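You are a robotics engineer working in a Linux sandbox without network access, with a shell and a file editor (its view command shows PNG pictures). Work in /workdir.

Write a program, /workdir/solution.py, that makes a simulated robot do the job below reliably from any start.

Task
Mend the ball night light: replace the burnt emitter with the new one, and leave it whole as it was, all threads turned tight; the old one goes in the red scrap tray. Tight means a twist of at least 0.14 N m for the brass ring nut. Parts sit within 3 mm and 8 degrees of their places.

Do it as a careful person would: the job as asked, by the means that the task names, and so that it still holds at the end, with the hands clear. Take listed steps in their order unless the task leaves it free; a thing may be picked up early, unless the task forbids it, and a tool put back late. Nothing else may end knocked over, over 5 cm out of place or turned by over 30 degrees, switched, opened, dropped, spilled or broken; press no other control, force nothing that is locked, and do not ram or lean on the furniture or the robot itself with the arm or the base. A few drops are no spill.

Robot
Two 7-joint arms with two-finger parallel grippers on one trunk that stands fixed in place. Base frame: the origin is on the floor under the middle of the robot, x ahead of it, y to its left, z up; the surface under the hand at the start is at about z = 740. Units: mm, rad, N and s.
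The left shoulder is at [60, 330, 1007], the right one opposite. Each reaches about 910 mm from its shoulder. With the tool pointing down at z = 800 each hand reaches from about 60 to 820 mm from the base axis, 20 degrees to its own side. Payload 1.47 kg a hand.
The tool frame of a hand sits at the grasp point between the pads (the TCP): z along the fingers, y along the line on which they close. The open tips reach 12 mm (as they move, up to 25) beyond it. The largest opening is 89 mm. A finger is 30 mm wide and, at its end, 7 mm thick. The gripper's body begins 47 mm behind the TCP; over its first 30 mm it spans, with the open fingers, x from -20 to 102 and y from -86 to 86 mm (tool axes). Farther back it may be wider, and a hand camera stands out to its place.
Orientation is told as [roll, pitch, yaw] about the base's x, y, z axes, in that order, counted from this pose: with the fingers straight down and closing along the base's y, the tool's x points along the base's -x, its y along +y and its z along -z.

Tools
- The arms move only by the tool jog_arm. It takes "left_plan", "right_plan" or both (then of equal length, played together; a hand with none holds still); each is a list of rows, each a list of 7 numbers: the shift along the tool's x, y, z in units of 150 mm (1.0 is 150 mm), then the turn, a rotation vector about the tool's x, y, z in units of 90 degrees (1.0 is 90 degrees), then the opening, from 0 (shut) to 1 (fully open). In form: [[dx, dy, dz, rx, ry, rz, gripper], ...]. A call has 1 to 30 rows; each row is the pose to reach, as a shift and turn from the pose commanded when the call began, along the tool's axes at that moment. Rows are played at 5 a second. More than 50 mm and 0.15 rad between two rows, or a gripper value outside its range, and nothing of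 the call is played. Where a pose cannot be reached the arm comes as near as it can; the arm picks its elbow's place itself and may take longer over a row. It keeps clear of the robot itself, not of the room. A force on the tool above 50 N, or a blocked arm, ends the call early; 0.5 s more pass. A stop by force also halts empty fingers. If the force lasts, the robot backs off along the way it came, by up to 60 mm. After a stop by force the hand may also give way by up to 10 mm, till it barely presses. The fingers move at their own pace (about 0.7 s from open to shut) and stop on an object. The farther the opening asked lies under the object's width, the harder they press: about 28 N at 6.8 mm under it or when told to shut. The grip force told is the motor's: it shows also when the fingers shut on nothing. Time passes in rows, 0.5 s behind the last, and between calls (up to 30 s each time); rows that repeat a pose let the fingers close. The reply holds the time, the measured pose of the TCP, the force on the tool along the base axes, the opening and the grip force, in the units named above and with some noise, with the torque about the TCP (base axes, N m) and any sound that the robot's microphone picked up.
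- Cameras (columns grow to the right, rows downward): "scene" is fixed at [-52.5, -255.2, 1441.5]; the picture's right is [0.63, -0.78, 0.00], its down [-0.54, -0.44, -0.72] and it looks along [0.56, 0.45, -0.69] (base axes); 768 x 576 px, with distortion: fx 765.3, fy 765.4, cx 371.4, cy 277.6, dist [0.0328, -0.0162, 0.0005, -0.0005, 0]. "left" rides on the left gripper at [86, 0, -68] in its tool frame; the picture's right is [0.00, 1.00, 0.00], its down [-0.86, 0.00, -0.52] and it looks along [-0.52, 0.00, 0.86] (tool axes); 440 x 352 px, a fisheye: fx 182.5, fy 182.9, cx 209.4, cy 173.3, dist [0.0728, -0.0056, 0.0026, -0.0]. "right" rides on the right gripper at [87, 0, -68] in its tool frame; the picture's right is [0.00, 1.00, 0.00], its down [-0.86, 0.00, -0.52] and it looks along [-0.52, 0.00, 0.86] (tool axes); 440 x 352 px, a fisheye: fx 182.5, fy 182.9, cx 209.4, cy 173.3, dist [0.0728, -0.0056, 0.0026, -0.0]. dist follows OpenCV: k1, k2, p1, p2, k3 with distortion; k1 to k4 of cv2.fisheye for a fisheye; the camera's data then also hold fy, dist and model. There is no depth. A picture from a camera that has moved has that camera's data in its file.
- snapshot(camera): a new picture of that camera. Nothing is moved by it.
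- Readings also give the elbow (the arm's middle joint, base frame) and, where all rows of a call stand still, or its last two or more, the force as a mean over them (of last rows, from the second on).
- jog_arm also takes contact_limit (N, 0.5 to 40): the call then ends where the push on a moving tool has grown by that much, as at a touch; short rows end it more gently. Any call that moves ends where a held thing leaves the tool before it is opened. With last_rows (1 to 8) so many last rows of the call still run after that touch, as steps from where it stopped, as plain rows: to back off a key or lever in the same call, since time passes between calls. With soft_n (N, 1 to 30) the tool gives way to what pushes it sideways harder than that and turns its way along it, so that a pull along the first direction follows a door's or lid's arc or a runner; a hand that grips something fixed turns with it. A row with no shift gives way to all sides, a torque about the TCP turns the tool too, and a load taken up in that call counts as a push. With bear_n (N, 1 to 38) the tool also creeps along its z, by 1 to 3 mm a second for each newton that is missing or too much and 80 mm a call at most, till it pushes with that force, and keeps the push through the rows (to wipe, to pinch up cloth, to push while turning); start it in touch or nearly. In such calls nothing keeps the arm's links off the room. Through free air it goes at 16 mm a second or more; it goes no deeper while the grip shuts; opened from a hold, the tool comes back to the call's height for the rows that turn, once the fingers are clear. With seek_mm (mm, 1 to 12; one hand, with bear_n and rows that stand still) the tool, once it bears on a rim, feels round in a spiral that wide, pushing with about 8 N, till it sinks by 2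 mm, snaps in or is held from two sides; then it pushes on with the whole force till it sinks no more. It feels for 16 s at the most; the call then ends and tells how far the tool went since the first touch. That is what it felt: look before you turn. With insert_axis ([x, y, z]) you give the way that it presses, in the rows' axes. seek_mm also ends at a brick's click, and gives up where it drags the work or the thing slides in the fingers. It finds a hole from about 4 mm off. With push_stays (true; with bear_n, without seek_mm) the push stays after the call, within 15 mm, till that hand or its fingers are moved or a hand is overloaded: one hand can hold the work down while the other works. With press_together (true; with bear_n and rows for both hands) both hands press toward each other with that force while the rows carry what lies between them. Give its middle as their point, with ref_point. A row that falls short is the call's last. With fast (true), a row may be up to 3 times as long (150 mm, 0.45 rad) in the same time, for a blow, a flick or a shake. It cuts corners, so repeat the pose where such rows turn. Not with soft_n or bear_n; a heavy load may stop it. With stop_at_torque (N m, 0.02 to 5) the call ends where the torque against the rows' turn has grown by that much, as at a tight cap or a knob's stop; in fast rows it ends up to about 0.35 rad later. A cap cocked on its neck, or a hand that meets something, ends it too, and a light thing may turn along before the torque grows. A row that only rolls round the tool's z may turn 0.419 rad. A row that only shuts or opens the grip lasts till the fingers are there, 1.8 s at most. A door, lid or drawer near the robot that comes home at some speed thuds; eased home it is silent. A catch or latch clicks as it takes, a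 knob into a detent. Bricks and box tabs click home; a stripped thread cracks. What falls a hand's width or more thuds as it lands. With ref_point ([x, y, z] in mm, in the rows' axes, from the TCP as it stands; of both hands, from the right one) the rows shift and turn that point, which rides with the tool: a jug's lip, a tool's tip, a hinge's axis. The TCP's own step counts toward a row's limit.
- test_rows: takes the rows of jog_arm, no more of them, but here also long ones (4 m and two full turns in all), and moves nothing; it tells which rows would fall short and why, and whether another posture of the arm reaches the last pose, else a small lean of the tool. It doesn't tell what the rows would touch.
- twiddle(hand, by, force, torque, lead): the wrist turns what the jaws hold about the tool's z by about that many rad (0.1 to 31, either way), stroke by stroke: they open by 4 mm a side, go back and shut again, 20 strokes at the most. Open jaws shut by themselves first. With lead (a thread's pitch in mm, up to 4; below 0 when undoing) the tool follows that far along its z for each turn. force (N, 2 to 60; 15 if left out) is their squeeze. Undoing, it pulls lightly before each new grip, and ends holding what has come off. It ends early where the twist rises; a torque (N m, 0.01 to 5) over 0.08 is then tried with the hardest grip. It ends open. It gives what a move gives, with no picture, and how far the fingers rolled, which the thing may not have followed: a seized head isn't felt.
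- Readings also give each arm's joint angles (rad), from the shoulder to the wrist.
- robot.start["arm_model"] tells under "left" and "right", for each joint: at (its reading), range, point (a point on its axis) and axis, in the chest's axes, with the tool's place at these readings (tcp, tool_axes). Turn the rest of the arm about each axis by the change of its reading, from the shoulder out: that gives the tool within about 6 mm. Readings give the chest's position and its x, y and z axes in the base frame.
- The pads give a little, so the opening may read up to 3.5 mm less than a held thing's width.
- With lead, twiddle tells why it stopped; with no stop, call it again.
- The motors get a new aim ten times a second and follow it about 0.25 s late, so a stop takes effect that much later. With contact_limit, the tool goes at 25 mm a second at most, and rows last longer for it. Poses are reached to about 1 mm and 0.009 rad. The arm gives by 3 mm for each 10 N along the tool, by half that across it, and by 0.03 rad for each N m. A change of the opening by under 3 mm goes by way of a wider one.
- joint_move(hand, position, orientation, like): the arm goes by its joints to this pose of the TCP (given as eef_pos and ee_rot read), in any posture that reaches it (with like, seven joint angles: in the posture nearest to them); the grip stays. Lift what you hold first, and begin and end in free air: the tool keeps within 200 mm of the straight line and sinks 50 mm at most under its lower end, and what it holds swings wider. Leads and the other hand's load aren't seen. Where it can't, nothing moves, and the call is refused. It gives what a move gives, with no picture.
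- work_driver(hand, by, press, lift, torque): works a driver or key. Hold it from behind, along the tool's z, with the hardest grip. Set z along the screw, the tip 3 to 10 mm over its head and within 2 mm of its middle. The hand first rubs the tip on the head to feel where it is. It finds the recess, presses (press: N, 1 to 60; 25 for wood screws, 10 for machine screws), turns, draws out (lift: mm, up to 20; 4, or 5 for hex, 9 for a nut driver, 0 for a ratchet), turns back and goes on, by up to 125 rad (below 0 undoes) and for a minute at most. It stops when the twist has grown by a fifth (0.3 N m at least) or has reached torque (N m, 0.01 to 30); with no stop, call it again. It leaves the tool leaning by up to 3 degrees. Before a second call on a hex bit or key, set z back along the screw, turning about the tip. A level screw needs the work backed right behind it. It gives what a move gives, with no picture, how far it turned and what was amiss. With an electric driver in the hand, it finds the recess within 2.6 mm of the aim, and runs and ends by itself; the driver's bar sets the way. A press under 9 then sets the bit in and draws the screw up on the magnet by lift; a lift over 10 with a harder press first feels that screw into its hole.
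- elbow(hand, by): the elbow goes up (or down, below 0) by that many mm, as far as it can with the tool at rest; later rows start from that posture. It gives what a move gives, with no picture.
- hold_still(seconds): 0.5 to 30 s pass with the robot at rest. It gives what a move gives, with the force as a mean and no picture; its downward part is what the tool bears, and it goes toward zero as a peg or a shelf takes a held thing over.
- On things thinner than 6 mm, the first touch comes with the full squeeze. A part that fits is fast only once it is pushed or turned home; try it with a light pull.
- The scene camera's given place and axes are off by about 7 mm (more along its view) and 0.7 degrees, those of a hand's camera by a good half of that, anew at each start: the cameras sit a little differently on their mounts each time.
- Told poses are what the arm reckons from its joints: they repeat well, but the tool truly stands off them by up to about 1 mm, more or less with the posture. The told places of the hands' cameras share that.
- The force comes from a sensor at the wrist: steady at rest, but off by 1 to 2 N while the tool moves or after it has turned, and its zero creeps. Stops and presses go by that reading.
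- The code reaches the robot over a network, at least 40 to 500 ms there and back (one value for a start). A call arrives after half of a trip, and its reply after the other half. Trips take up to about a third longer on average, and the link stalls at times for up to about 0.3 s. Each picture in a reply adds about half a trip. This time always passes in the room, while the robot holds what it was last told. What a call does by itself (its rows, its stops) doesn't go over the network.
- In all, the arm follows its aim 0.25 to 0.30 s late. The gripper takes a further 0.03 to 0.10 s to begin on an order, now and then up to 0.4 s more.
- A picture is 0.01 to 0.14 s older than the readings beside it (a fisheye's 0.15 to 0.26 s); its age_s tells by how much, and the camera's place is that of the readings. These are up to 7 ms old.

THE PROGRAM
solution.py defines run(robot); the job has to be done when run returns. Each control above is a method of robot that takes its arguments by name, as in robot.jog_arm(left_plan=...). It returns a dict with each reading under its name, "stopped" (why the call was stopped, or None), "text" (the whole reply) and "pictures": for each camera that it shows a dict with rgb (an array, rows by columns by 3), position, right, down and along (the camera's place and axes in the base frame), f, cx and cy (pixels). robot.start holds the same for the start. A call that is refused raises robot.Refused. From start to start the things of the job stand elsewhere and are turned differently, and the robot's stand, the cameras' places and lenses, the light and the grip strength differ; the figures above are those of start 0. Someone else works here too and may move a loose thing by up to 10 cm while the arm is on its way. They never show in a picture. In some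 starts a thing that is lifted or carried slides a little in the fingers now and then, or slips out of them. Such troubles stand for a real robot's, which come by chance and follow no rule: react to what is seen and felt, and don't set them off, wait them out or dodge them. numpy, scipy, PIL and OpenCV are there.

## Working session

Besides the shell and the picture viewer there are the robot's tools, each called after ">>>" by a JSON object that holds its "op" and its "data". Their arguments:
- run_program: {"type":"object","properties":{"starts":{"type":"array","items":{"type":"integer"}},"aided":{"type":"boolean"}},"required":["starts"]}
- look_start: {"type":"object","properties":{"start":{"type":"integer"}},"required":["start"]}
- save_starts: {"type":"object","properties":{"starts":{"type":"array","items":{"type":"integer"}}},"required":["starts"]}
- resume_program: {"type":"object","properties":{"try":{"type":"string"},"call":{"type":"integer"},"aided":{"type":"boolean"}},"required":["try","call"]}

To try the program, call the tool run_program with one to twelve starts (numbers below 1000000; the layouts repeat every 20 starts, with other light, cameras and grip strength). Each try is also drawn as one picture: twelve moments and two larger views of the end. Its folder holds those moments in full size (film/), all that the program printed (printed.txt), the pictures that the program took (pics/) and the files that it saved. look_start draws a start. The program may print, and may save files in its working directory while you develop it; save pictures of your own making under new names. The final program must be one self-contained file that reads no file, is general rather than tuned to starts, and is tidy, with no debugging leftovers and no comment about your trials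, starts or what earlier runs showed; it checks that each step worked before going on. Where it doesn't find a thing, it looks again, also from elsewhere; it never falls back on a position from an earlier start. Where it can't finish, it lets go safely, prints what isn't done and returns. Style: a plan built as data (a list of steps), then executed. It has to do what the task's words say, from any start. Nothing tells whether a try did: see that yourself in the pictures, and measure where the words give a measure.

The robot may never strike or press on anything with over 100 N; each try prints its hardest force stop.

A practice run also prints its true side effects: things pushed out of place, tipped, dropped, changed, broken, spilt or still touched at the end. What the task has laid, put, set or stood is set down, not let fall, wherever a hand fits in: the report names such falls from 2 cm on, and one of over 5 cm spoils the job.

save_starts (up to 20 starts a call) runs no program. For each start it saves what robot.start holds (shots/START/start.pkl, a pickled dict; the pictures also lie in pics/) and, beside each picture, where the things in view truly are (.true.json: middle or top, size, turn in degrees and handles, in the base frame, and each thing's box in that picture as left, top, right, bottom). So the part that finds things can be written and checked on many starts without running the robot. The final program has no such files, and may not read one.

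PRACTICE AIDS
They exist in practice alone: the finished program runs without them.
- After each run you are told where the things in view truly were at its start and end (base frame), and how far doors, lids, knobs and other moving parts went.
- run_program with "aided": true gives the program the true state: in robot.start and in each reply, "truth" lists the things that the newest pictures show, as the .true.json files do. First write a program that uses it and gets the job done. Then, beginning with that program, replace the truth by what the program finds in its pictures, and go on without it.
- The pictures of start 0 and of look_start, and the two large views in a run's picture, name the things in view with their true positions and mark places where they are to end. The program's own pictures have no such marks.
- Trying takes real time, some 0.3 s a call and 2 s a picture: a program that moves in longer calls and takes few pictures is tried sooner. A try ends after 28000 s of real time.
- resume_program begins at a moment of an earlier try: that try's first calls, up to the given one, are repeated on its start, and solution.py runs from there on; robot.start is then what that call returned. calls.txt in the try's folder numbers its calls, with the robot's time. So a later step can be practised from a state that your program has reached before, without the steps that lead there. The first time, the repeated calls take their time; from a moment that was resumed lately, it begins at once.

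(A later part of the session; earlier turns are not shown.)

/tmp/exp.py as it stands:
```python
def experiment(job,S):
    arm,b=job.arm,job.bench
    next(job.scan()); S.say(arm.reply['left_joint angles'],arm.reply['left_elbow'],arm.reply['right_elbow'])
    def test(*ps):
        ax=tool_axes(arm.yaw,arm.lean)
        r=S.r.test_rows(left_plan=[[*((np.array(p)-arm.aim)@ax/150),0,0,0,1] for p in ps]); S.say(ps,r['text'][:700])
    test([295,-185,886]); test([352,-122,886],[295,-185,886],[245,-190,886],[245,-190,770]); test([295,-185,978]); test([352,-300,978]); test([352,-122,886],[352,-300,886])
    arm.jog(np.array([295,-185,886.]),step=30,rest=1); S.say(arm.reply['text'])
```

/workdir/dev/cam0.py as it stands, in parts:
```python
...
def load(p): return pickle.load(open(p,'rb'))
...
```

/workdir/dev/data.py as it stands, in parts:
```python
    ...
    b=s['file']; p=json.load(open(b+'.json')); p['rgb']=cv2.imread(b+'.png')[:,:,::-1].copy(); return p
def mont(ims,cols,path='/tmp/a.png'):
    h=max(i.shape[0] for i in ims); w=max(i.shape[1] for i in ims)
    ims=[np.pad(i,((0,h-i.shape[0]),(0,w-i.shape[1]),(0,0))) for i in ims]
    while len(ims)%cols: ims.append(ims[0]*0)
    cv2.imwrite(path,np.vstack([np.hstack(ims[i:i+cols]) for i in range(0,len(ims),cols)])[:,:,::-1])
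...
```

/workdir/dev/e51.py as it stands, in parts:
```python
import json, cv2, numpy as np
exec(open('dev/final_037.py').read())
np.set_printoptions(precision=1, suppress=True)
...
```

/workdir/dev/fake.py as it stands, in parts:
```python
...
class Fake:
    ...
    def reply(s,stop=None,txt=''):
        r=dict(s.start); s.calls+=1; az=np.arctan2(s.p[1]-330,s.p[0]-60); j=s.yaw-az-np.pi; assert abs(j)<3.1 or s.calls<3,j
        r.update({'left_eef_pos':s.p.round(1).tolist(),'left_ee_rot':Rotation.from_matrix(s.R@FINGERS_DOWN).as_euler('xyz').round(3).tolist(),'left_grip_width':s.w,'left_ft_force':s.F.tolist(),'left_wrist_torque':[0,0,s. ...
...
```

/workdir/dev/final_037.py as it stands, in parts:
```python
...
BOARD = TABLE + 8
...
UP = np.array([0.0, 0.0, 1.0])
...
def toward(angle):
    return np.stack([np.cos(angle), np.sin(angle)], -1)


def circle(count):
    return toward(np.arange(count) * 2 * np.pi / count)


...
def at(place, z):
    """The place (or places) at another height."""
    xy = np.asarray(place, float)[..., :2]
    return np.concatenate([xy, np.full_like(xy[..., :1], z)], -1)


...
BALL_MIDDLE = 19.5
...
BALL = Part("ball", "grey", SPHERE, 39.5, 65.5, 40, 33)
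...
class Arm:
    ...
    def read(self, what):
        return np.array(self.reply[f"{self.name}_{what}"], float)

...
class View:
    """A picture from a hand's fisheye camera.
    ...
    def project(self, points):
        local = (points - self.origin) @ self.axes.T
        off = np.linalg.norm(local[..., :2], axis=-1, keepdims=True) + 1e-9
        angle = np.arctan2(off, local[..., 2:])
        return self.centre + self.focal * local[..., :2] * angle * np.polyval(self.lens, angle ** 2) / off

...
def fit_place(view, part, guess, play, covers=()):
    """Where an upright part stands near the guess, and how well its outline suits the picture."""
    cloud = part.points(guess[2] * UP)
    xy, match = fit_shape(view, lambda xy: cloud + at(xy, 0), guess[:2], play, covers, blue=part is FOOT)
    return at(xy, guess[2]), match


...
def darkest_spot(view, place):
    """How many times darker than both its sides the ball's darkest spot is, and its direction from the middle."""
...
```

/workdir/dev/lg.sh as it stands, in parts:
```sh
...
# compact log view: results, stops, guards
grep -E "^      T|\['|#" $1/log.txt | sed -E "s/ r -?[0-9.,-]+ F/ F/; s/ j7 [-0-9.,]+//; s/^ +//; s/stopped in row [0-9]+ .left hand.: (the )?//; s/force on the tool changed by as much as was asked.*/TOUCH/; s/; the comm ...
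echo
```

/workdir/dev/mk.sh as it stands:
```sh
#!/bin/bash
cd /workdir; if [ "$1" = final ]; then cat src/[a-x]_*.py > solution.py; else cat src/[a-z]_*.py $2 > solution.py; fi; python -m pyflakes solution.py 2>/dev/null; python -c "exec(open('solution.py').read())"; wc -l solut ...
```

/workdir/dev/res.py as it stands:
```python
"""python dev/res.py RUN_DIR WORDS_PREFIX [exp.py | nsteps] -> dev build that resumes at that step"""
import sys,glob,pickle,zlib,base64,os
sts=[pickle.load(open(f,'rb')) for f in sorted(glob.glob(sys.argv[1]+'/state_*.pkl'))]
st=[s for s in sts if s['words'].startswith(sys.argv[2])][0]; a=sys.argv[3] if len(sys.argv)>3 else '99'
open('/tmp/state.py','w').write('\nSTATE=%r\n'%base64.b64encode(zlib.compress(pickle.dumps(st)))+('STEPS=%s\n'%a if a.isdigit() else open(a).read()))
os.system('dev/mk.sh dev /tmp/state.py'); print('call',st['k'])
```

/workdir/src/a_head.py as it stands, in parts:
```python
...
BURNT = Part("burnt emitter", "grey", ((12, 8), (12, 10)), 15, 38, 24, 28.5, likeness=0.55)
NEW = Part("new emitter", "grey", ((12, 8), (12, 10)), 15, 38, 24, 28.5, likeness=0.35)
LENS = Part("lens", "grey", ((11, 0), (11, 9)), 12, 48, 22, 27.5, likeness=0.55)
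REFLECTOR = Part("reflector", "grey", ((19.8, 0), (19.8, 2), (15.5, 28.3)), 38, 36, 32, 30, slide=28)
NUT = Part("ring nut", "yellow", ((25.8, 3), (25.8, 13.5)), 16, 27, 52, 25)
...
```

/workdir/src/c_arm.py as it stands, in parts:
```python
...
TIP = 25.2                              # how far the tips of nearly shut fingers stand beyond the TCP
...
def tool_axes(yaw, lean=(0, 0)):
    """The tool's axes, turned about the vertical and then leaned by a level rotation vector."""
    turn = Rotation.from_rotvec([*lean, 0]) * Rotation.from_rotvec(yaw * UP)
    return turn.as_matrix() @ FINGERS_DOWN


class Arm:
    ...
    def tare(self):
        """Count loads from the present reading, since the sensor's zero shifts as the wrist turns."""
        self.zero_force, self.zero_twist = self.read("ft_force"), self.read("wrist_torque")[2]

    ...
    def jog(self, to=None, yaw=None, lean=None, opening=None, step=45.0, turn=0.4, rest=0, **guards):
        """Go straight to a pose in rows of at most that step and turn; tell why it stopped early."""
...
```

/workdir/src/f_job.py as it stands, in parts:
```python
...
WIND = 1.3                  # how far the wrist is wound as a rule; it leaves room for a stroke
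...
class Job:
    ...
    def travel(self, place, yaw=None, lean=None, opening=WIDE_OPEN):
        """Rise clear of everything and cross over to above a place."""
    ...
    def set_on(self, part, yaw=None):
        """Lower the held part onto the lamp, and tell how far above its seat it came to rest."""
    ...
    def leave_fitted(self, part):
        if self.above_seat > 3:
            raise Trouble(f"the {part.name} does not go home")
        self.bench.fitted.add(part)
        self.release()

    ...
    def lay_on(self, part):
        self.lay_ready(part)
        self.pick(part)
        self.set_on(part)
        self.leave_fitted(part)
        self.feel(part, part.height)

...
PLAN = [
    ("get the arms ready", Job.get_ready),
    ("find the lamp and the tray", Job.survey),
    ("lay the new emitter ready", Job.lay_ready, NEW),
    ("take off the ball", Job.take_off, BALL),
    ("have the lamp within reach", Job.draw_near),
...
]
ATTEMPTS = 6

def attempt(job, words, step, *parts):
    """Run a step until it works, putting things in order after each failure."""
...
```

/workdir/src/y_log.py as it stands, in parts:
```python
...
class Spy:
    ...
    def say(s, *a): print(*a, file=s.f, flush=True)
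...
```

>>> {"op": "run_program", "data": {"starts": [133,134,124,122,103,192,140,141], "aided": true}}

```text
start 133: the program ran to its end; ended at 489 s after 282 calls; force stops 0; side effects: none; picture: runs/040_start133/film.png
truly, at the start (base frame, mm): night light foot middle [442.0, 135.0, 770.0], turned -72.0 degrees; silver reflector middle [442.0, 135.0, 803.0], turned -72.0 degrees; new emitter middle [298.0, 65.0, 747.0], turned 176.0 degrees; brass ring nut middle [442.0, 135.0, 783.0], turned -72.0 degrees; night light ball middle [442.0, 135.0, 834.0], turned -72.0 degrees; red scrap tray top [408.0, -99.0, 752.0], turned -179.0 degrees; red scrap tray middle [408.0, -99.0, 759.0], turned -179.0 degrees; green project board middle [473.0, 124.0, 748.0], turned -90.0 degrees; night light leaflet middle [743.0, 87.0, 873.0], turned -100.0 degrees
truly, at the end (base frame, mm): night light foot middle [441.0, 136.0, 770.0], turned -72.0 degrees; silver reflector middle [441.0, 136.0, 803.0], turned -64.0 degrees; brass ring nut middle [441.0, 136.0, 783.0], turned 25.0 degrees; night light ball middle [441.0, 136.0, 834.0], turned -71.0 degrees; burnt emitter middle [408.0, -100.0, 759.0], turned -27.0 degrees; red scrap tray top [408.0, -99.0, 752.0], turned -179.0 degrees; green project board middle [473.0, 124.0, 748.0], turned -90.0 degrees; red scrap tray middle [408.0, -99.0, 759.0], turned -179.0 degrees; night light leaflet middle [743.0, 87.0, 873.0], turned -100.0 degrees
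The night light is mended.

start 134: the program ran to its end; ended at 474 s after 294 calls; force stops 0; side effects: none; picture: runs/040_start134/film.png
truly, at the start (base frame, mm): night light foot middle [371.0, 16.0, 770.0], turned -112.0 degrees; silver reflector middle [371.0, 16.0, 803.0], turned -112.0 degrees; new emitter middle [243.0, -191.0, 747.0], turned 16.0 degrees; brass ring nut middle [371.0, 16.0, 783.0], turned -112.0 degrees; night light ball middle [371.0, 16.0, 834.0], turned -112.0 degrees; red scrap tray top [521.0, -29.0, 752.0], turned -46.0 degrees; green project board middle [412.0, 8.0, 748.0], turned -90.0 degrees; red scrap tray middle [521.0, -29.0, 759.0], turned -46.0 degrees; night light leaflet middle [723.0, -46.0, 873.0], turned -87.0 degrees
truly, at the end (base frame, mm): night light foot middle [370.0, 16.0, 770.0], turned -112.0 degrees; silver reflector middle [370.0, 17.0, 803.0], turned -88.0 degrees; brass ring nut middle [370.0, 16.0, 783.0], turned -13.0 degrees; night light ball middle [370.0, 17.0, 834.0], turned -113.0 degrees; burnt emitter middle [521.0, -28.0, 759.0], turned -105.0 degrees; red scrap tray top [521.0, -29.0, 752.0], turned -46.0 degrees; green project board middle [412.0, 8.0, 748.0], turned -90.0 degrees; red scrap tray middle [521.0, -29.0, 759.0], turned -46.0 degrees; night light leaflet middle [723.0, -46.0, 873.0], turned -87.0 degrees
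Could not take off the reflector: stopped in row 6 (left hand): the held thing left the to
The night light is mended.

start 124: the program ran to its end; ended at 464 s after 268 calls; force stops 0; side effects: none; picture: runs/040_start124/film.png
truly, at the start (base frame, mm): night light foot middle [425.0, 117.0, 770.0], turned -43.0 degrees; silver reflector middle [425.0, 117.0, 803.0], turned -43.0 degrees; new emitter middle [537.0, 48.0, 755.0], turned -34.0 degrees; brass ring nut middle [425.0, 117.0, 783.0], turned -43.0 degrees; night light ball middle [425.0, 117.0, 834.0], turned -43.0 degrees; red scrap tray top [359.0, -143.0, 752.0], turned -19.0 degrees; red scrap tray middle [359.0, -143.0, 759.0], turned -19.0 degrees; green project board middle [444.0, 79.0, 748.0], turned -89.0 degrees; night light leaflet middle [732.0, 38.0, 873.0], turned -79.0 degrees
truly, at the end (base frame, mm): night light foot middle [425.0, 117.0, 770.0], turned -43.0 degrees; silver reflector middle [424.0, 117.0, 803.0], turned -43.0 degrees; brass ring nut middle [425.0, 117.0, 783.0], turned 55.0 degrees; night light ball middle [424.0, 117.0, 834.0], turned -38.0 degrees; burnt emitter middle [360.0, -143.0, 759.0], turned -13.0 degrees; red scrap tray top [360.0, -144.0, 752.0], turned -19.0 degrees; green project board middle [444.0, 79.0, 748.0], turned -89.0 degrees; red scrap tray middle [360.0, -144.0, 759.0], turned -19.0 degrees; night light leaflet middle [732.0, 38.0, 873.0], turned -79.0 degrees
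The night light is mended.

start 122: the program ran to its end; ended at 471 s after 269 calls; force stops 0; side effects: none; picture: runs/040_start122/film.png
truly, at the start (base frame, mm): night light foot middle [446.0, 211.0, 770.0], turned -69.0 degrees; silver reflector middle [446.0, 211.0, 803.0], turned -69.0 degrees; new emitter middle [427.0, -29.0, 755.0], turned 56.0 degrees; brass ring nut middle [446.0, 211.0, 783.0], turned -69.0 degrees; night light ball middle [446.0, 211.0, 834.0], turned -69.0 degrees; red scrap tray top [488.0, 90.0, 752.0], turned 174.0 degrees; red scrap tray middle [488.0, 90.0, 759.0], turned 174.0 degrees; green project board middle [457.0, 146.0, 748.0], turned -94.0 degrees
truly, at the end (base frame, mm): night light foot middle [445.0, 212.0, 770.0], turned -70.0 degrees; silver reflector middle [445.0, 212.0, 803.0], turned -70.0 degrees; brass ring nut middle [445.0, 212.0, 783.0], turned 20.0 degrees; night light ball middle [445.0, 212.0, 834.0], turned -70.0 degrees; burnt emitter middle [489.0, 90.0, 759.0], turned -40.0 degrees; red scrap tray top [488.0, 90.0, 752.0], turned 174.0 degrees; green project board middle [457.0, 146.0, 748.0], turned -94.0 degrees; red scrap tray middle [488.0, 90.0, 759.0], turned 174.0 degrees; night light leaflet middle [765.0, 195.0, 873.0], turned -83.0 degrees
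The night light is mended.

start 103: the program ran to its end; ended at 436 s after 268 calls; force stops 0; side effects: none; picture: runs/040_start103/film.png
truly, at the start (base frame, mm): night light foot middle [393.0, 108.0, 770.0], turned -53.0 degrees; silver reflector middle [393.0, 108.0, 803.0], turned -53.0 degrees; new emitter middle [521.0, 58.0, 755.0], turned 55.0 degrees; brass ring nut middle [393.0, 108.0, 783.0], turned -53.0 degrees; night light ball middle [393.0, 108.0, 834.0], turned -53.0 degrees; red scrap tray top [480.0, -36.0, 752.0], turned 123.0 degrees; red scrap tray middle [480.0, -36.0, 759.0], turned 123.0 degrees; green project board middle [445.0, 137.0, 748.0], turned -87.0 degrees; night light leaflet middle [737.0, 32.0, 873.0], turned -82.0 degrees
truly, at the end (base frame, mm): night light foot middle [392.0, 108.0, 770.0], turned -53.0 degrees; silver reflector middle [393.0, 109.0, 803.0], turned -54.0 degrees; brass ring nut middle [392.0, 108.0, 783.0], turned 45.0 degrees; night light ball middle [393.0, 109.0, 834.0], turned -54.0 degrees; burnt emitter middle [480.0, -36.0, 759.0], turned -61.0 degrees; red scrap tray top [480.0, -36.0, 752.0], turned 123.0 degrees; green project board middle [446.0, 137.0, 748.0], turned -87.0 degrees; red scrap tray middle [480.0, -36.0, 759.0], turned 123.0 degrees; night light leaflet middle [737.0, 32.0, 873.0], turned -82.0 degrees
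The night light is mended.

start 192: the program ran to its end; ended at 517 s after 303 calls; force stops 0; side effects: none; picture: runs/040_start192/film.png
truly, at the start (base frame, mm): night light foot middle [708.0, 33.0, 770.0], turned -128.0 degrees; silver reflector middle [708.0, 33.0, 803.0], turned -128.0 degrees; new emitter middle [582.0, -75.0, 751.0], turned 117.0 degrees; brass ring nut middle [708.0, 33.0, 783.0], turned -128.0 degrees; night light ball middle [708.0, 33.0, 834.0], turned -128.0 degrees; red scrap tray top [700.0, -170.0, 752.0], turned 89.0 degrees; red scrap tray middle [700.0, -170.0, 759.0], turned 89.0 degrees; green project board middle [718.0, 39.0, 748.0], turned -92.0 degrees
truly, at the end (base frame, mm): night light foot middle [692.0, 41.0, 770.0], turned -128.0 degrees; silver reflector middle [692.0, 41.0, 803.0], turned -127.0 degrees; brass ring nut middle [692.0, 41.0, 783.0], turned -26.0 degrees; night light ball middle [692.0, 41.0, 834.0], turned -127.0 degrees; burnt emitter middle [700.0, -171.0, 759.0], turned 178.0 degrees; red scrap tray top [701.0, -170.0, 752.0], turned 89.0 degrees; green project board middle [718.0, 39.0, 748.0], turned -92.0 degrees; red scrap tray middle [701.0, -170.0, 759.0], turned 89.0 degrees; night light leaflet middle [1029.0, 123.0, 873.0], turned -74.0 degrees
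The night light is mended.

start 140: the program ran to its end; ended at 481 s after 269 calls; force stops 0; side effects: none; picture: runs/040_start140/film.png
truly, at the start (base frame, mm): night light foot middle [383.0, 83.0, 770.0], turned -41.0 degrees; silver reflector middle [383.0, 83.0, 803.0], turned -41.0 degrees; new emitter middle [337.0, -101.0, 755.0], turned 61.0 degrees; brass ring nut middle [383.0, 83.0, 783.0], turned -41.0 degrees; night light ball middle [383.0, 83.0, 834.0], turned -41.0 degrees; red scrap tray top [481.0, -59.0, 752.0], turned 5.0 degrees; red scrap tray middle [481.0, -59.0, 759.0], turned 5.0 degrees; green project board middle [425.0, 12.0, 748.0], turned -87.0 degrees; night light leaflet middle [716.0, 41.0, 873.0], turned -99.0 degrees
truly, at the end (base frame, mm): night light foot middle [383.0, 83.0, 770.0], turned -41.0 degrees; silver reflector middle [383.0, 83.0, 803.0], turned -39.0 degrees; brass ring nut middle [383.0, 83.0, 783.0], turned 60.0 degrees; night light ball middle [383.0, 83.0, 834.0], turned -41.0 degrees; burnt emitter middle [481.0, -59.0, 759.0], turned 17.0 degrees; red scrap tray top [481.0, -59.0, 752.0], turned 5.0 degrees; green project board middle [425.0, 12.0, 748.0], turned -87.0 degrees; red scrap tray middle [481.0, -59.0, 759.0], turned 5.0 degrees; night light leaflet middle [716.0, 41.0, 873.0], turned -99.0 degrees
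The night light is mended.

start 141: the program ran to its end; ended at 434 s after 266 calls; force stops 0; side effects: none; picture: runs/040_start141/film.png
truly, at the start (base frame, mm): night light foot middle [350.0, 53.0, 770.0], turned -104.0 degrees; silver reflector middle [350.0, 53.0, 803.0], turned -104.0 degrees; new emitter middle [352.0, -175.0, 755.0], turned 156.0 degrees; brass ring nut middle [350.0, 53.0, 783.0], turned -104.0 degrees; night light ball middle [350.0, 53.0, 834.0], turned -104.0 degrees; red scrap tray top [507.0, -18.0, 752.0], turned 89.0 degrees; green project board middle [404.0, 12.0, 748.0], turned -84.0 degrees; red scrap tray middle [507.0, -18.0, 759.0], turned 89.0 degrees; night light leaflet middle [719.0, -3.0, 873.0], turned -99.0 degrees
truly, at the end (base frame, mm): night light foot middle [349.0, 53.0, 770.0], turned -103.0 degrees; silver reflector middle [349.0, 53.0, 803.0], turned -103.0 degrees; brass ring nut middle [349.0, 53.0, 783.0], turned 4.0 degrees; night light ball middle [349.0, 53.0, 834.0], turned -105.0 degrees; burnt emitter middle [506.0, -19.0, 759.0], turned -132.0 degrees; red scrap tray top [507.0, -18.0, 752.0], turned 89.0 degrees; green project board middle [405.0, 12.0, 748.0], turned -84.0 degrees; red scrap tray middle [507.0, -18.0, 759.0], turned 89.0 degrees; night light leaflet middle [719.0, -3.0, 873.0], turned -99.0 degrees
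The night light is mended.
```

```bash
cd /workdir; cat > dev/e52.py <<'EOF'
import json, glob, sys, numpy as np
np.set_printoptions(precision=0, suppress=True)
C = np.array([[0, 1, 0], [-0.857, 0, -0.515], [-0.515, 0, 0.857]])
out = []
for f in sorted(glob.glob(sys.argv[1] + '/pics/*_left.json')):
    n = int(f.split('/')[-1].split('_')[0])
    if n < int(sys.argv[2]): continue
    p = json.load(open(f)); cam = np.array([p[k] for k in ('right', 'down', 'along')]); axes = cam.T @ C
    tcp = np.array(p['position']) - axes @ [86, 0, -68]
    out.append('%d:%d,%d,%d' % (n, *tcp))
print(' '.join(out))
EOF
python dev/e52.py runs/039_start134 300; ls runs/039_start134/film; grep -n "" runs/039_start134/calls.txt | awk 'NR%40==0' | cut -d: -f2
```

```text
335:397,163,855 343:371,17,881 354:441,109,881 362:477,143,855 364:361,111,855 366:399,40,855 368:479,38,854 370:505,105,855 372:485,176,855 374:406,181,855 377:477,144,855 390:478,144,854 392:362,112,854 395:401,41,855 397:480,38,855 399:505,105,855 401:487,177,855 403:407,182,854 406:478,144,855 419:478,144,855 421:477,144,928 423:460,150,855 425:345,117,854 427:382,46,854 429:462,43,854 431:505,109,855 434:470,181,854 436:391,186,855 439:461,149,855 452:460,149,855 464:461,149,855 477:461,147,854 479:462,148,927 481:405,19,854 483:473,139,855 496:474,138,855 498:475,142,855 512:371,17,855 514:504,14,854 516:474,142,855 518:483,139,854 520:482,140,855 527:371,17,881 536:440,109,880 544:477,144,855 546:364,109,855 548:401,38,854 550:481,34,855 552:505,102,855 554:489,173,854 556:408,178,855 559:480,140,854 572:481,140,855 585:481,143,854 598:370,17,855 600:504,13,854 602:479,141,855 604:478,143,855 611:371,17,880 621:440,109,880 628:477,143,855 630:359,111,855 632:397,40,855 634:477,36,855 636:505,104,855 638:485,175,855 640:404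,181,855 643:476,142,855 656:476,142,855 658:476,135,855 660:360,104,854 662:397,33,855 664:476,29,854 666:504,95,855 668:485,167,854 670:406,174,855 673:476,134,855 686:476,135,855 688:359,108,854 690:398,36,854 692:477,33,854 694:505,100,854 696:485,172,855 698:405,177,855 701:476,139,855 714:475,139,854 727:371,17,855 729:504,14,855 731:475,139,855 733:476,138,855 741:370,17,881
00_0s.png
01_41s.png
02_94s.png
03_137s.png
04_197s.png
05_277s.png
06_435s.png
07_598s.png
08_742s.png
09_869s.png
10_1071s.png
11_1207s.png
40 68.9 s snapshot
80 150.7 s jog_arm
120 214.2 s jog_arm
160 268.7 s jog_arm
200 317.8 s jog_arm
240 375.1 s jog_arm
280 453.2 s jog_arm
320 513.4 s jog_arm
360 585.9 s jog_arm
400 662.9 s jog_arm
440 748.6 s jog_arm
480 817.8 s jog_arm
520 890.9 s jog_arm
560 966.3 s jog_arm
600 1038.3 s snapshot
640 1105.8 s jog_arm
680 1192.3 s jog_arm
```

View /workdir/runs/039_start134/film.png

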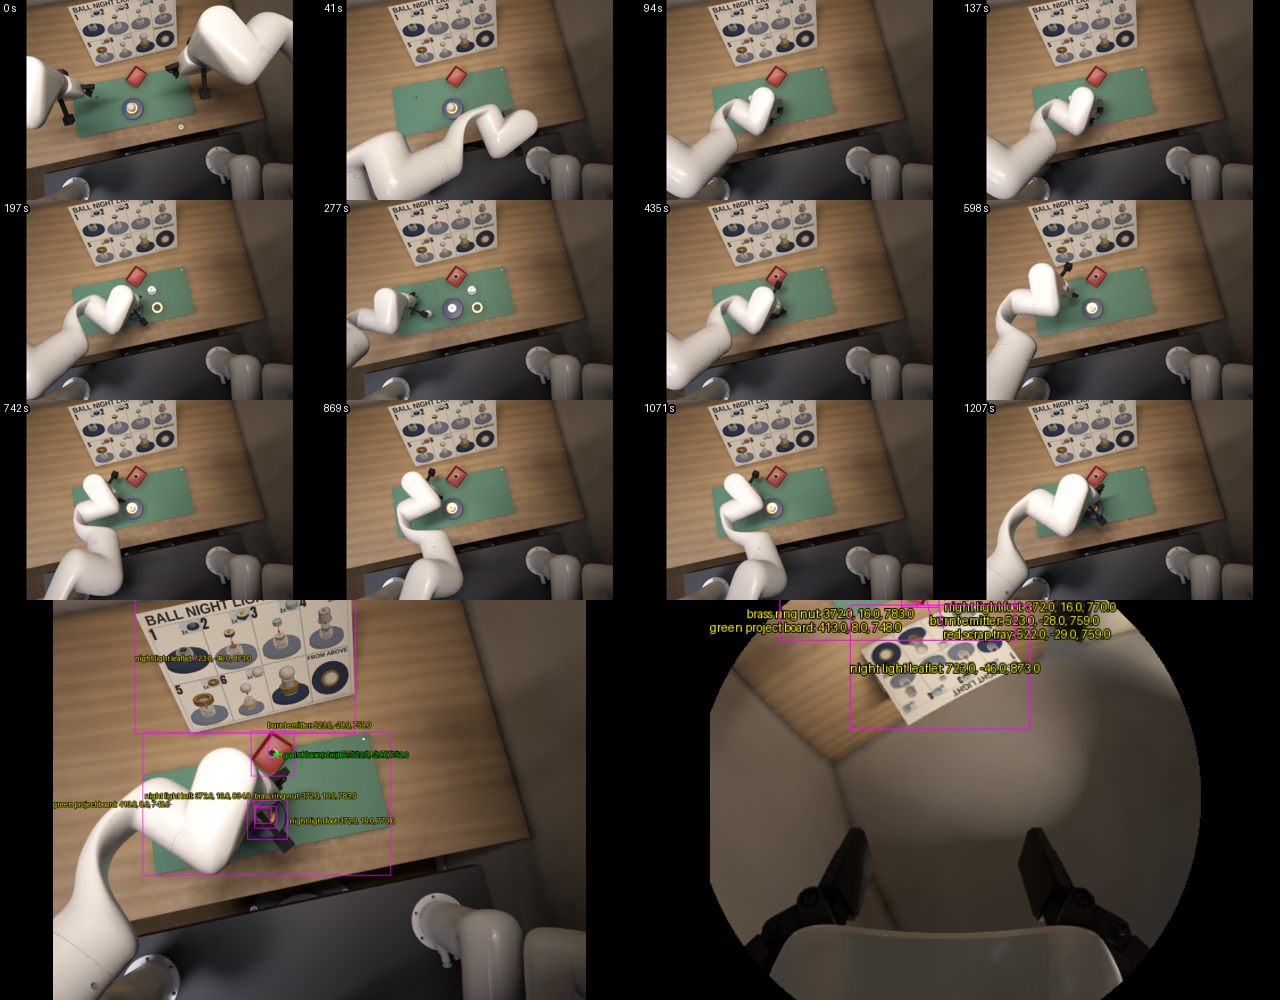

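```bash
cd /workdir && cat > dev/e53.py <<'EOF'
import json, cv2, numpy as np, sys
exec(open('dev/final_037.py').read())
np.set_printoptions(precision=2, suppress=True)
C = np.array([[0, 1, 0], [-0.857, 0, -0.515], [-0.515, 0, 0.857]])
D = 'runs/039_start134'
def view(n):
    p = json.load(open(f'{D}/pics/{n}_left.json'))
    p['rgb'] = cv2.imread(f'{D}/pics/{n}_left.png')[..., ::-1]
    cam = np.array([p[k] for k in ('right', 'down', 'along')])
    axes = Rotation.from_matrix(cam.T @ C).as_matrix()
    tcp = np.array(p['position']) - axes @ [86, 0, -68]
    return View(p, tcp, axes, 89, np.r_[cam @ (p['position'] - tcp), 0, 0, 0, 0])
rounds = [(362,364,366,368,370,372,374),(390,392,395,397,399,401,403),(423,425,427,429,431,434,436),(544,546,548,550,552,554,556),(628,630,632,634,636,638,640),(658,660,662,664,666,668,670),(686,688,690,692,694,696,698)]
rows = []
for r in rounds:
    vs = [view(n) for n in r]
    g = at(vs[0].tcp[:2] - 50 * toward(np.arctan2(109 - 330, 380) + 1.3), BOARD); row = []; res = []
    for n, v in zip(r, vs):
        pl, m = fit_place(v, BALL, g, 10)
        u = v.project(pl + BALL_MIDDLE * UP)
        im = cv2.resize(cv2.getRectSubPix(v.picture['rgb'][..., ::-1].copy(), (56, 56), tuple(map(float, u))), None, fx=3, fy=3, interpolation=cv2.INTER_CUBIC)
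        c, x, y, z = darkest_spot(v, pl)
        q = (v.project(pl + BALL_MIDDLE * UP + 20 * np.array([x, y, z])) - u + 28) * 3
        cv2.circle(im, tuple(map(int, q)), 3, (0, 0, 255), 1)
        cv2.putText(im, '%d %.2f a%d t%d' % (n, c, np.degrees(np.arctan2(y, x)), np.degrees(np.arccos(-z))), (2, 12), 0, 0.4, (0, 255, 255), 1); row.append(im)
    rows.append(np.hstack(row))
cv2.imwrite('/tmp/a.png', np.vstack(rows))
EOF
python dev/e53.py
```

```text
(no output)
```

View /tmp/a.png

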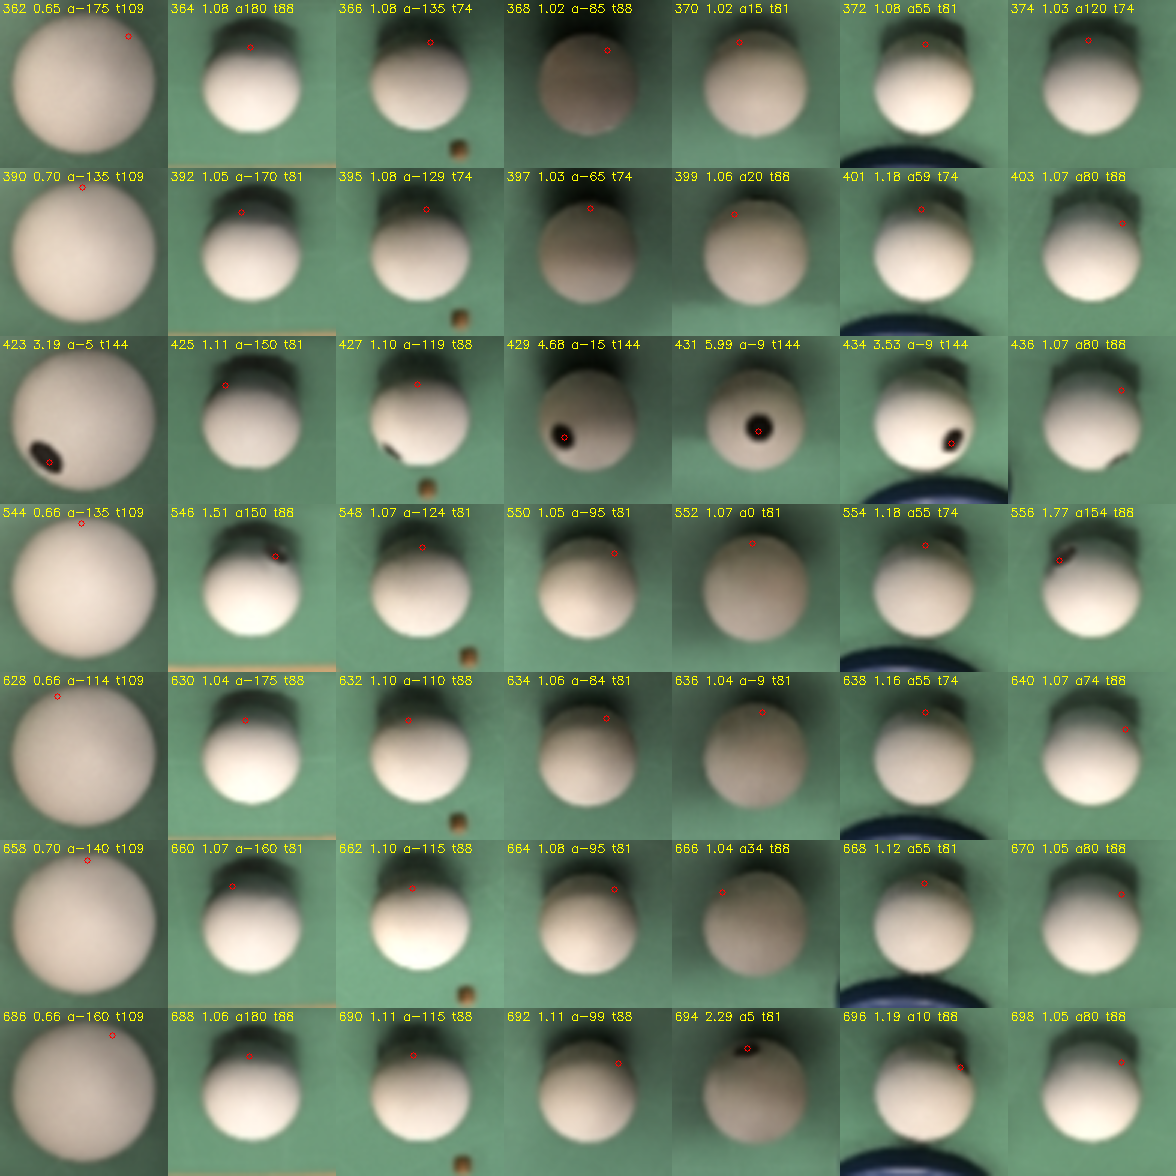

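```bash
cd /workdir && sed -i 's/^ATTEMPTS = 6/ATTEMPTS = 8/' src/f_job.py && cat > dev/x_133.py <<'EOF'

def experiment(job, S):
    b = job.bench
    b.loose = {BALL: np.array([415., 22, 748]), NUT: np.array([500., 36, 748]), BURNT: b.loose[BURNT]}
    job.held, job.in_hand, job.grip_wind = REFLECTOR, np.array([0, 0, 30.]), WIND
    job.arm.opening = 22
    first = [1]
    def step(job, part):
        if first:
            first.pop(); job.set_on(part); job.leave_fitted(part)
        else: job.lay_on(part)
    if attempt(job, 'put back the reflector', step, REFLECTOR):
        for s in PLAN[-3:]:
            if not attempt(job, *s): break
    print('end of experiment')
EOF
python dev/res.py runs/040_start133 "put back the reflector" dev/x_133.py
```

```text
1339 solution.py
call 183
```

>>> {"op": "resume_program", "data": {"try": "039_start133", "call": 192, "aided": true}}

```text
start 133: the program ran to its end; ended at 538 s after 127 calls; force stops 0; side effects: none; picture: runs/041_start133/film.png
truly, at the start (base frame, mm): night light foot middle [442.0, 135.0, 770.0], turned -72.0 degrees; silver reflector middle [442.0, 135.0, 803.0], turned -72.0 degrees; new emitter middle [298.0, 65.0, 747.0], turned 176.0 degrees; brass ring nut middle [442.0, 135.0, 783.0], turned -72.0 degrees; night light ball middle [442.0, 135.0, 834.0], turned -72.0 degrees; red scrap tray top [408.0, -99.0, 752.0], turned -179.0 degrees; red scrap tray middle [408.0, -99.0, 759.0], turned -179.0 degrees; green project board middle [473.0, 124.0, 748.0], turned -90.0 degrees; night light leaflet middle [743.0, 87.0, 873.0], turned -100.0 degrees
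truly, at the end (base frame, mm): night light foot middle [442.0, 136.0, 770.0], turned -72.0 degrees; silver reflector middle [442.0, 136.0, 803.0], turned -57.0 degrees; brass ring nut middle [442.0, 136.0, 783.0], turned 25.0 degrees; night light ball middle [442.0, 136.0, 834.0], turned -64.0 degrees; burnt emitter middle [408.0, -99.0, 759.0], turned -27.0 degrees; red scrap tray top [408.0, -99.0, 752.0], turned -179.0 degrees; green project board middle [473.0, 124.0, 748.0], turned -90.0 degrees; red scrap tray middle [408.0, -99.0, 759.0], turned -179.0 degrees; night light leaflet middle [743.0, 87.0, 873.0], turned -100.0 degrees
Could not put back the reflector: the reflector does not go home
end of experiment
```

```bash
cd /workdir; sed -n 1,45p runs/041_start133/log.txt | sed -E "s/ j7 [-0-9.,]+//; s/ r [-0-9.,e]+//" | cut -c1-190
```

```text
## put back the reflector
184 experiment/step/set_on/find_lamp/travel  l t330.8 440.9,137.4,875 F 0.5,0,-0.4 Tz 0.0 w 30.7 g 23.0  
185 experiment/step/set_on/find_lamp/travel  l t331.9 440.7,136,873.9 F 0.5,-0.2,-0.4 Tz 0.0 w 30.7 g 22.9  
186 snap  experiment/step/set_on/find_lamp
      T lens 441 136 802 -54 0 795
      T reflector 442 136 844 -57 3 824
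      T burnt 408 -99 759 -27 0 752
    # fit_place  foot [441.  136.8 748. ] -> [440.9 136.3 748. ] 1.00
    # fit_place  reflector [440.8 136.  843.9] -> [442.4 143.2 843.9] 0.24
187 experiment/step/set_on/lower/travel  l t333.2 440.7,136.1,873.9 F 0.5,-0.1,-0.3 Tz 0.0 w 30.7 g 23.1  
188 experiment/step/set_on/lower/touch_down/descend  l t336 441.1,136.4,833.4 F 0.1,0,0.3 Tz 0.0 w 30.7 g 23.2 {'contact_limit': 4} ['stopped in row 11 (left hand): the force on the tool cha
189 experiment/step/set_on/lower/touch_down  l t337.1 441.1,136.4,833.4 F -0.7,-0.5,0.4 Tz 0.0 w 30.7 g 23.6 {'contact_limit': 2} ['stopped in row 2 (left hand): the force on the tool change
190 experiment/step/set_on/lower/touch_down  l t338.2 441,136.4,833.4 F 0.2,0.4,0.1 Tz 0.0 w 30.7 g 23.3 {'contact_limit': 2} ['stopped in row 2 (left hand): the force on the tool changed by
    # touch_down  [440.9 136.3 814. ] -> 19.40
## !! Could not put back the reflector: the reflector does not go home
    # roomiest_pose  reflector [478. 246. 748.] -> [478. 246. 778.] 1.10 [-0. -0.]
191 experiment/recover/put_aside/look_at/travel  l t339.6 441,136,874.1 F 0.4,0.5,-0.3 Tz -0.01 w 30.7 g 23.4  
192 experiment/recover/put_aside/look_at/travel  l t341.4 491.4,273.1,874.1 F 0.5,0.2,-0.8 Tz -0.01 w 30.7 g 22.6  
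193 snap  experiment/recover/put_aside/look_at
      T reflector 492 273 844 -41 2 825
194 experiment/recover/put_aside/set_down/lower/travel  l t342.9 478,245.6,874.1 F 0.8,0.4,-0.4 Tz 0.0 w 30.7 g 23.4  
195 experiment/recover/put_aside/set_down/lower/touch_down/descend  l t347.1 478,245.7,797.1 F -0.5,0,0.3 Tz 0.0 w 30.7 g 23.1 {'contact_limit': 4} ['stopped in row 18 (left hand): the force
196 experiment/recover/put_aside/set_down/lower/touch_down  l t348.3 478,245.6,797.2 F -0.2,0.3,-0.2 Tz 0.0 w 30.7 g 23.1 {'contact_limit': 2} ['stopped in row 3 (left hand): the force on th
197 experiment/recover/put_aside/set_down/lower/touch_down  l t349.4 478,245.6,797.2 F 0,0,0.2 Tz 0.0 w 30.7 g 23.3 {'contact_limit': 2} ['stopped in row 2 (left hand): the force on the tool
    # touch_down  [478. 246. 778.] -> 19.20
198 experiment/recover/put_aside/set_down/release  l t350.7 477.9,245.6,797.1 F -0.4,-0.2,-0.2 Tz 0.0 w 50.5 g 0.1  
199 experiment/recover  l t351.8 477.9,245.6,797.1 F -0.2,-0.2,0.1 Tz 0.0 w 56.4 g 0.1  
200 experiment/recover  l t353.4 478.6,245.7,848.3 F -0.2,-0.5,0 Tz 0.0 w 56.4 g 0.1  
201 experiment/take_stock/find_lamp/travel  l t355.1 441.4,135.4,841.1 F 0,0.2,-0.2 Tz 0.0 w 88.8 g 0.0  
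202 snap  experiment/take_stock/find_lamp
      T reflector 479 245 767 -41 0 748
    # fit_place  foot [440.9 136.3 748. ] -> [441.3 136.4 748. ] 1.00
203 experiment/take_stock/find_tray/look_at/travel  l t357.7 472.5,-71.1,848.2 F -0.3,-0.1,0.1 Tz -0.01 w 88.8 g 0.0  
204 snap  experiment/take_stock/find_tray/look_at
    # tray_in  -> [408. -99.] 180 [45. 35.]
205 experiment/take_stock/find_loose/look_at/travel  l t359.8 456.8,50.5,841.2 F -0.4,-0.2,0 Tz -0.01 w 88.8 g 0.0  
206 snap  experiment/take_stock/find_loose/look_at
    # fit_place  ball [415.  22. 748.] -> [415.1  22.6 748. ] 1.00
    # middle_suits  ball [415.1  22.6 748. ] -> True
207 experiment/take_stock/find_loose/look_at/travel  l t361.6 538.6,69.6,840.9 F -0.2,0,0.2 Tz 0.0 w 88.8 g 0.1  
208 snap  experiment/take_stock/find_loose/look_at
    # fit_place  ring [500.  36. 748.] -> [500.1  36.2 748. ] 1.00
    # middle_suits  ring [500.1  36.2 748. ] -> True
209 experiment/take_stock/find_loose/look_at/travel  l t364.3 500.7,290.3,841.5 F 0.5,-0.1,0.1 Tz -0.01 w 88.8 g 0.2  
210 snap  experiment/take_stock/find_loose/look_at
```

```bash
cd /workdir && cat > dev/x_let.py <<'EOF'

def experiment(job, S):
    b = job.bench
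    b.loose = {BALL: np.array([415., 22, 748]), NUT: np.array([500., 36, 748]), BURNT: b.loose[BURNT]}
    job.held, job.in_hand, job.grip_wind = REFLECTOR, np.array([0, 0, 30.]), WIND
    job.arm.opening = 22
    job.travel(np.array([430., 260, 748]))
    b.clutter[:] = True
    if not attempt(job, "put things down", Job.recover):
        attempt(job, "let go", Job.let_go)
    print('end of experiment')
EOF
cat > dev/x_slide.py <<'EOF'

_grip, _free, _done = Job.grip, Job.comes_free, set()
def x_grip(self, part, place):
    self.x_part = part; _grip(self, part, place)
def x_free(self):
    part, arm = self.x_part, self.arm
    fitted = part in self.bench.fitted
    rng = np.random.default_rng(int(arm.reply['clock'] * 10))
    if (part, fitted) not in _done and (not fitted or part in (LENS, REFLECTOR, NUT)) and self.grip_lean < 0.02:
        _done.add((part, fitted))
        s = {BALL: 10, NUT: 10.5, REFLECTOR: 22, LENS: 5, NEW: 4.5, BURNT: 4}[part] * rng.uniform(0.75, 1)
        tilt = rng.uniform(-0.14, 0.14)
        axes = tool_axes(arm.yaw, arm.lean); lean = arm.lean + tilt * axes[:2, 1]
        tip = arm.aim + TIP * axes[:, 2] + s * UP
        arm.jog(opening=part.width + 6)
        arm.jog(tip - TIP * tool_axes(arm.yaw, lean)[:, 2], lean=lean, rest=1)
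        arm.tare(); arm.jog(opening=part.width - 10)
        self.robot.say('## INJECT', part.name, 'fitted' if fitted else 'loose', round(s, 1), round(np.degrees(tilt)), 'w', arm.width)
    return _free(self)
Job.grip, Job.comes_free = x_grip, x_free
EOF
python dev/res.py runs/040_start133 "put back the reflector" dev/x_let.py
```

```text
1335 solution.py
call 183
```

>>> {"op": "resume_program", "data": {"try": "039_start133", "call": 192, "aided": true}}

```text
start 133: the program ran to its end; ended at 346 s after 8 calls; force stops 0; side effects: none; picture: runs/042_start133/film.png
truly, at the start (base frame, mm): night light foot middle [442.0, 135.0, 770.0], turned -72.0 degrees; silver reflector middle [442.0, 135.0, 803.0], turned -72.0 degrees; new emitter middle [298.0, 65.0, 747.0], turned 176.0 degrees; brass ring nut middle [442.0, 135.0, 783.0], turned -72.0 degrees; night light ball middle [442.0, 135.0, 834.0], turned -72.0 degrees; red scrap tray top [408.0, -99.0, 752.0], turned -179.0 degrees; red scrap tray middle [408.0, -99.0, 759.0], turned -179.0 degrees; green project board middle [473.0, 124.0, 748.0], turned -90.0 degrees; night light leaflet middle [743.0, 87.0, 873.0], turned -100.0 degrees
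truly, at the end (base frame, mm): night light foot middle [442.0, 136.0, 770.0], turned -72.0 degrees; frosted lens middle [441.0, 136.0, 802.0], turned -54.0 degrees; silver reflector middle [432.0, 259.0, 767.0], turned -41.0 degrees; new emitter middle [442.0, 136.0, 793.0], turned -167.0 degrees; brass ring nut middle [500.0, 36.0, 756.0], turned 12.0 degrees; night light ball middle [415.0, 22.0, 768.0], turned -77.0 degrees; burnt emitter middle [408.0, -99.0, 759.0], turned -27.0 degrees; red scrap tray top [408.0, -99.0, 752.0], turned -179.0 degrees; green project board middle [473.0, 124.0, 748.0], turned -90.0 degrees; night light leaflet middle [743.0, 87.0, 873.0], turned -100.0 degrees; red scrap tray middle [408.0, -99.0, 759.0], turned -179.0 degrees
Could not put things down: there is no room on the board
Could not put things down: there is no room on the board
Could not put things down: there is no room on the board
Could not put things down: there is no room on the board
Could not put things down: there is no room on the board
Could not put things down: there is no room on the board
Could not put things down: there is no room on the board
Could not put things down: there is no room on the board
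end of experiment
```

```bash
cd /workdir; dev/mk.sh dev dev/x_slide.py
```

```text
1342 solution.py
```

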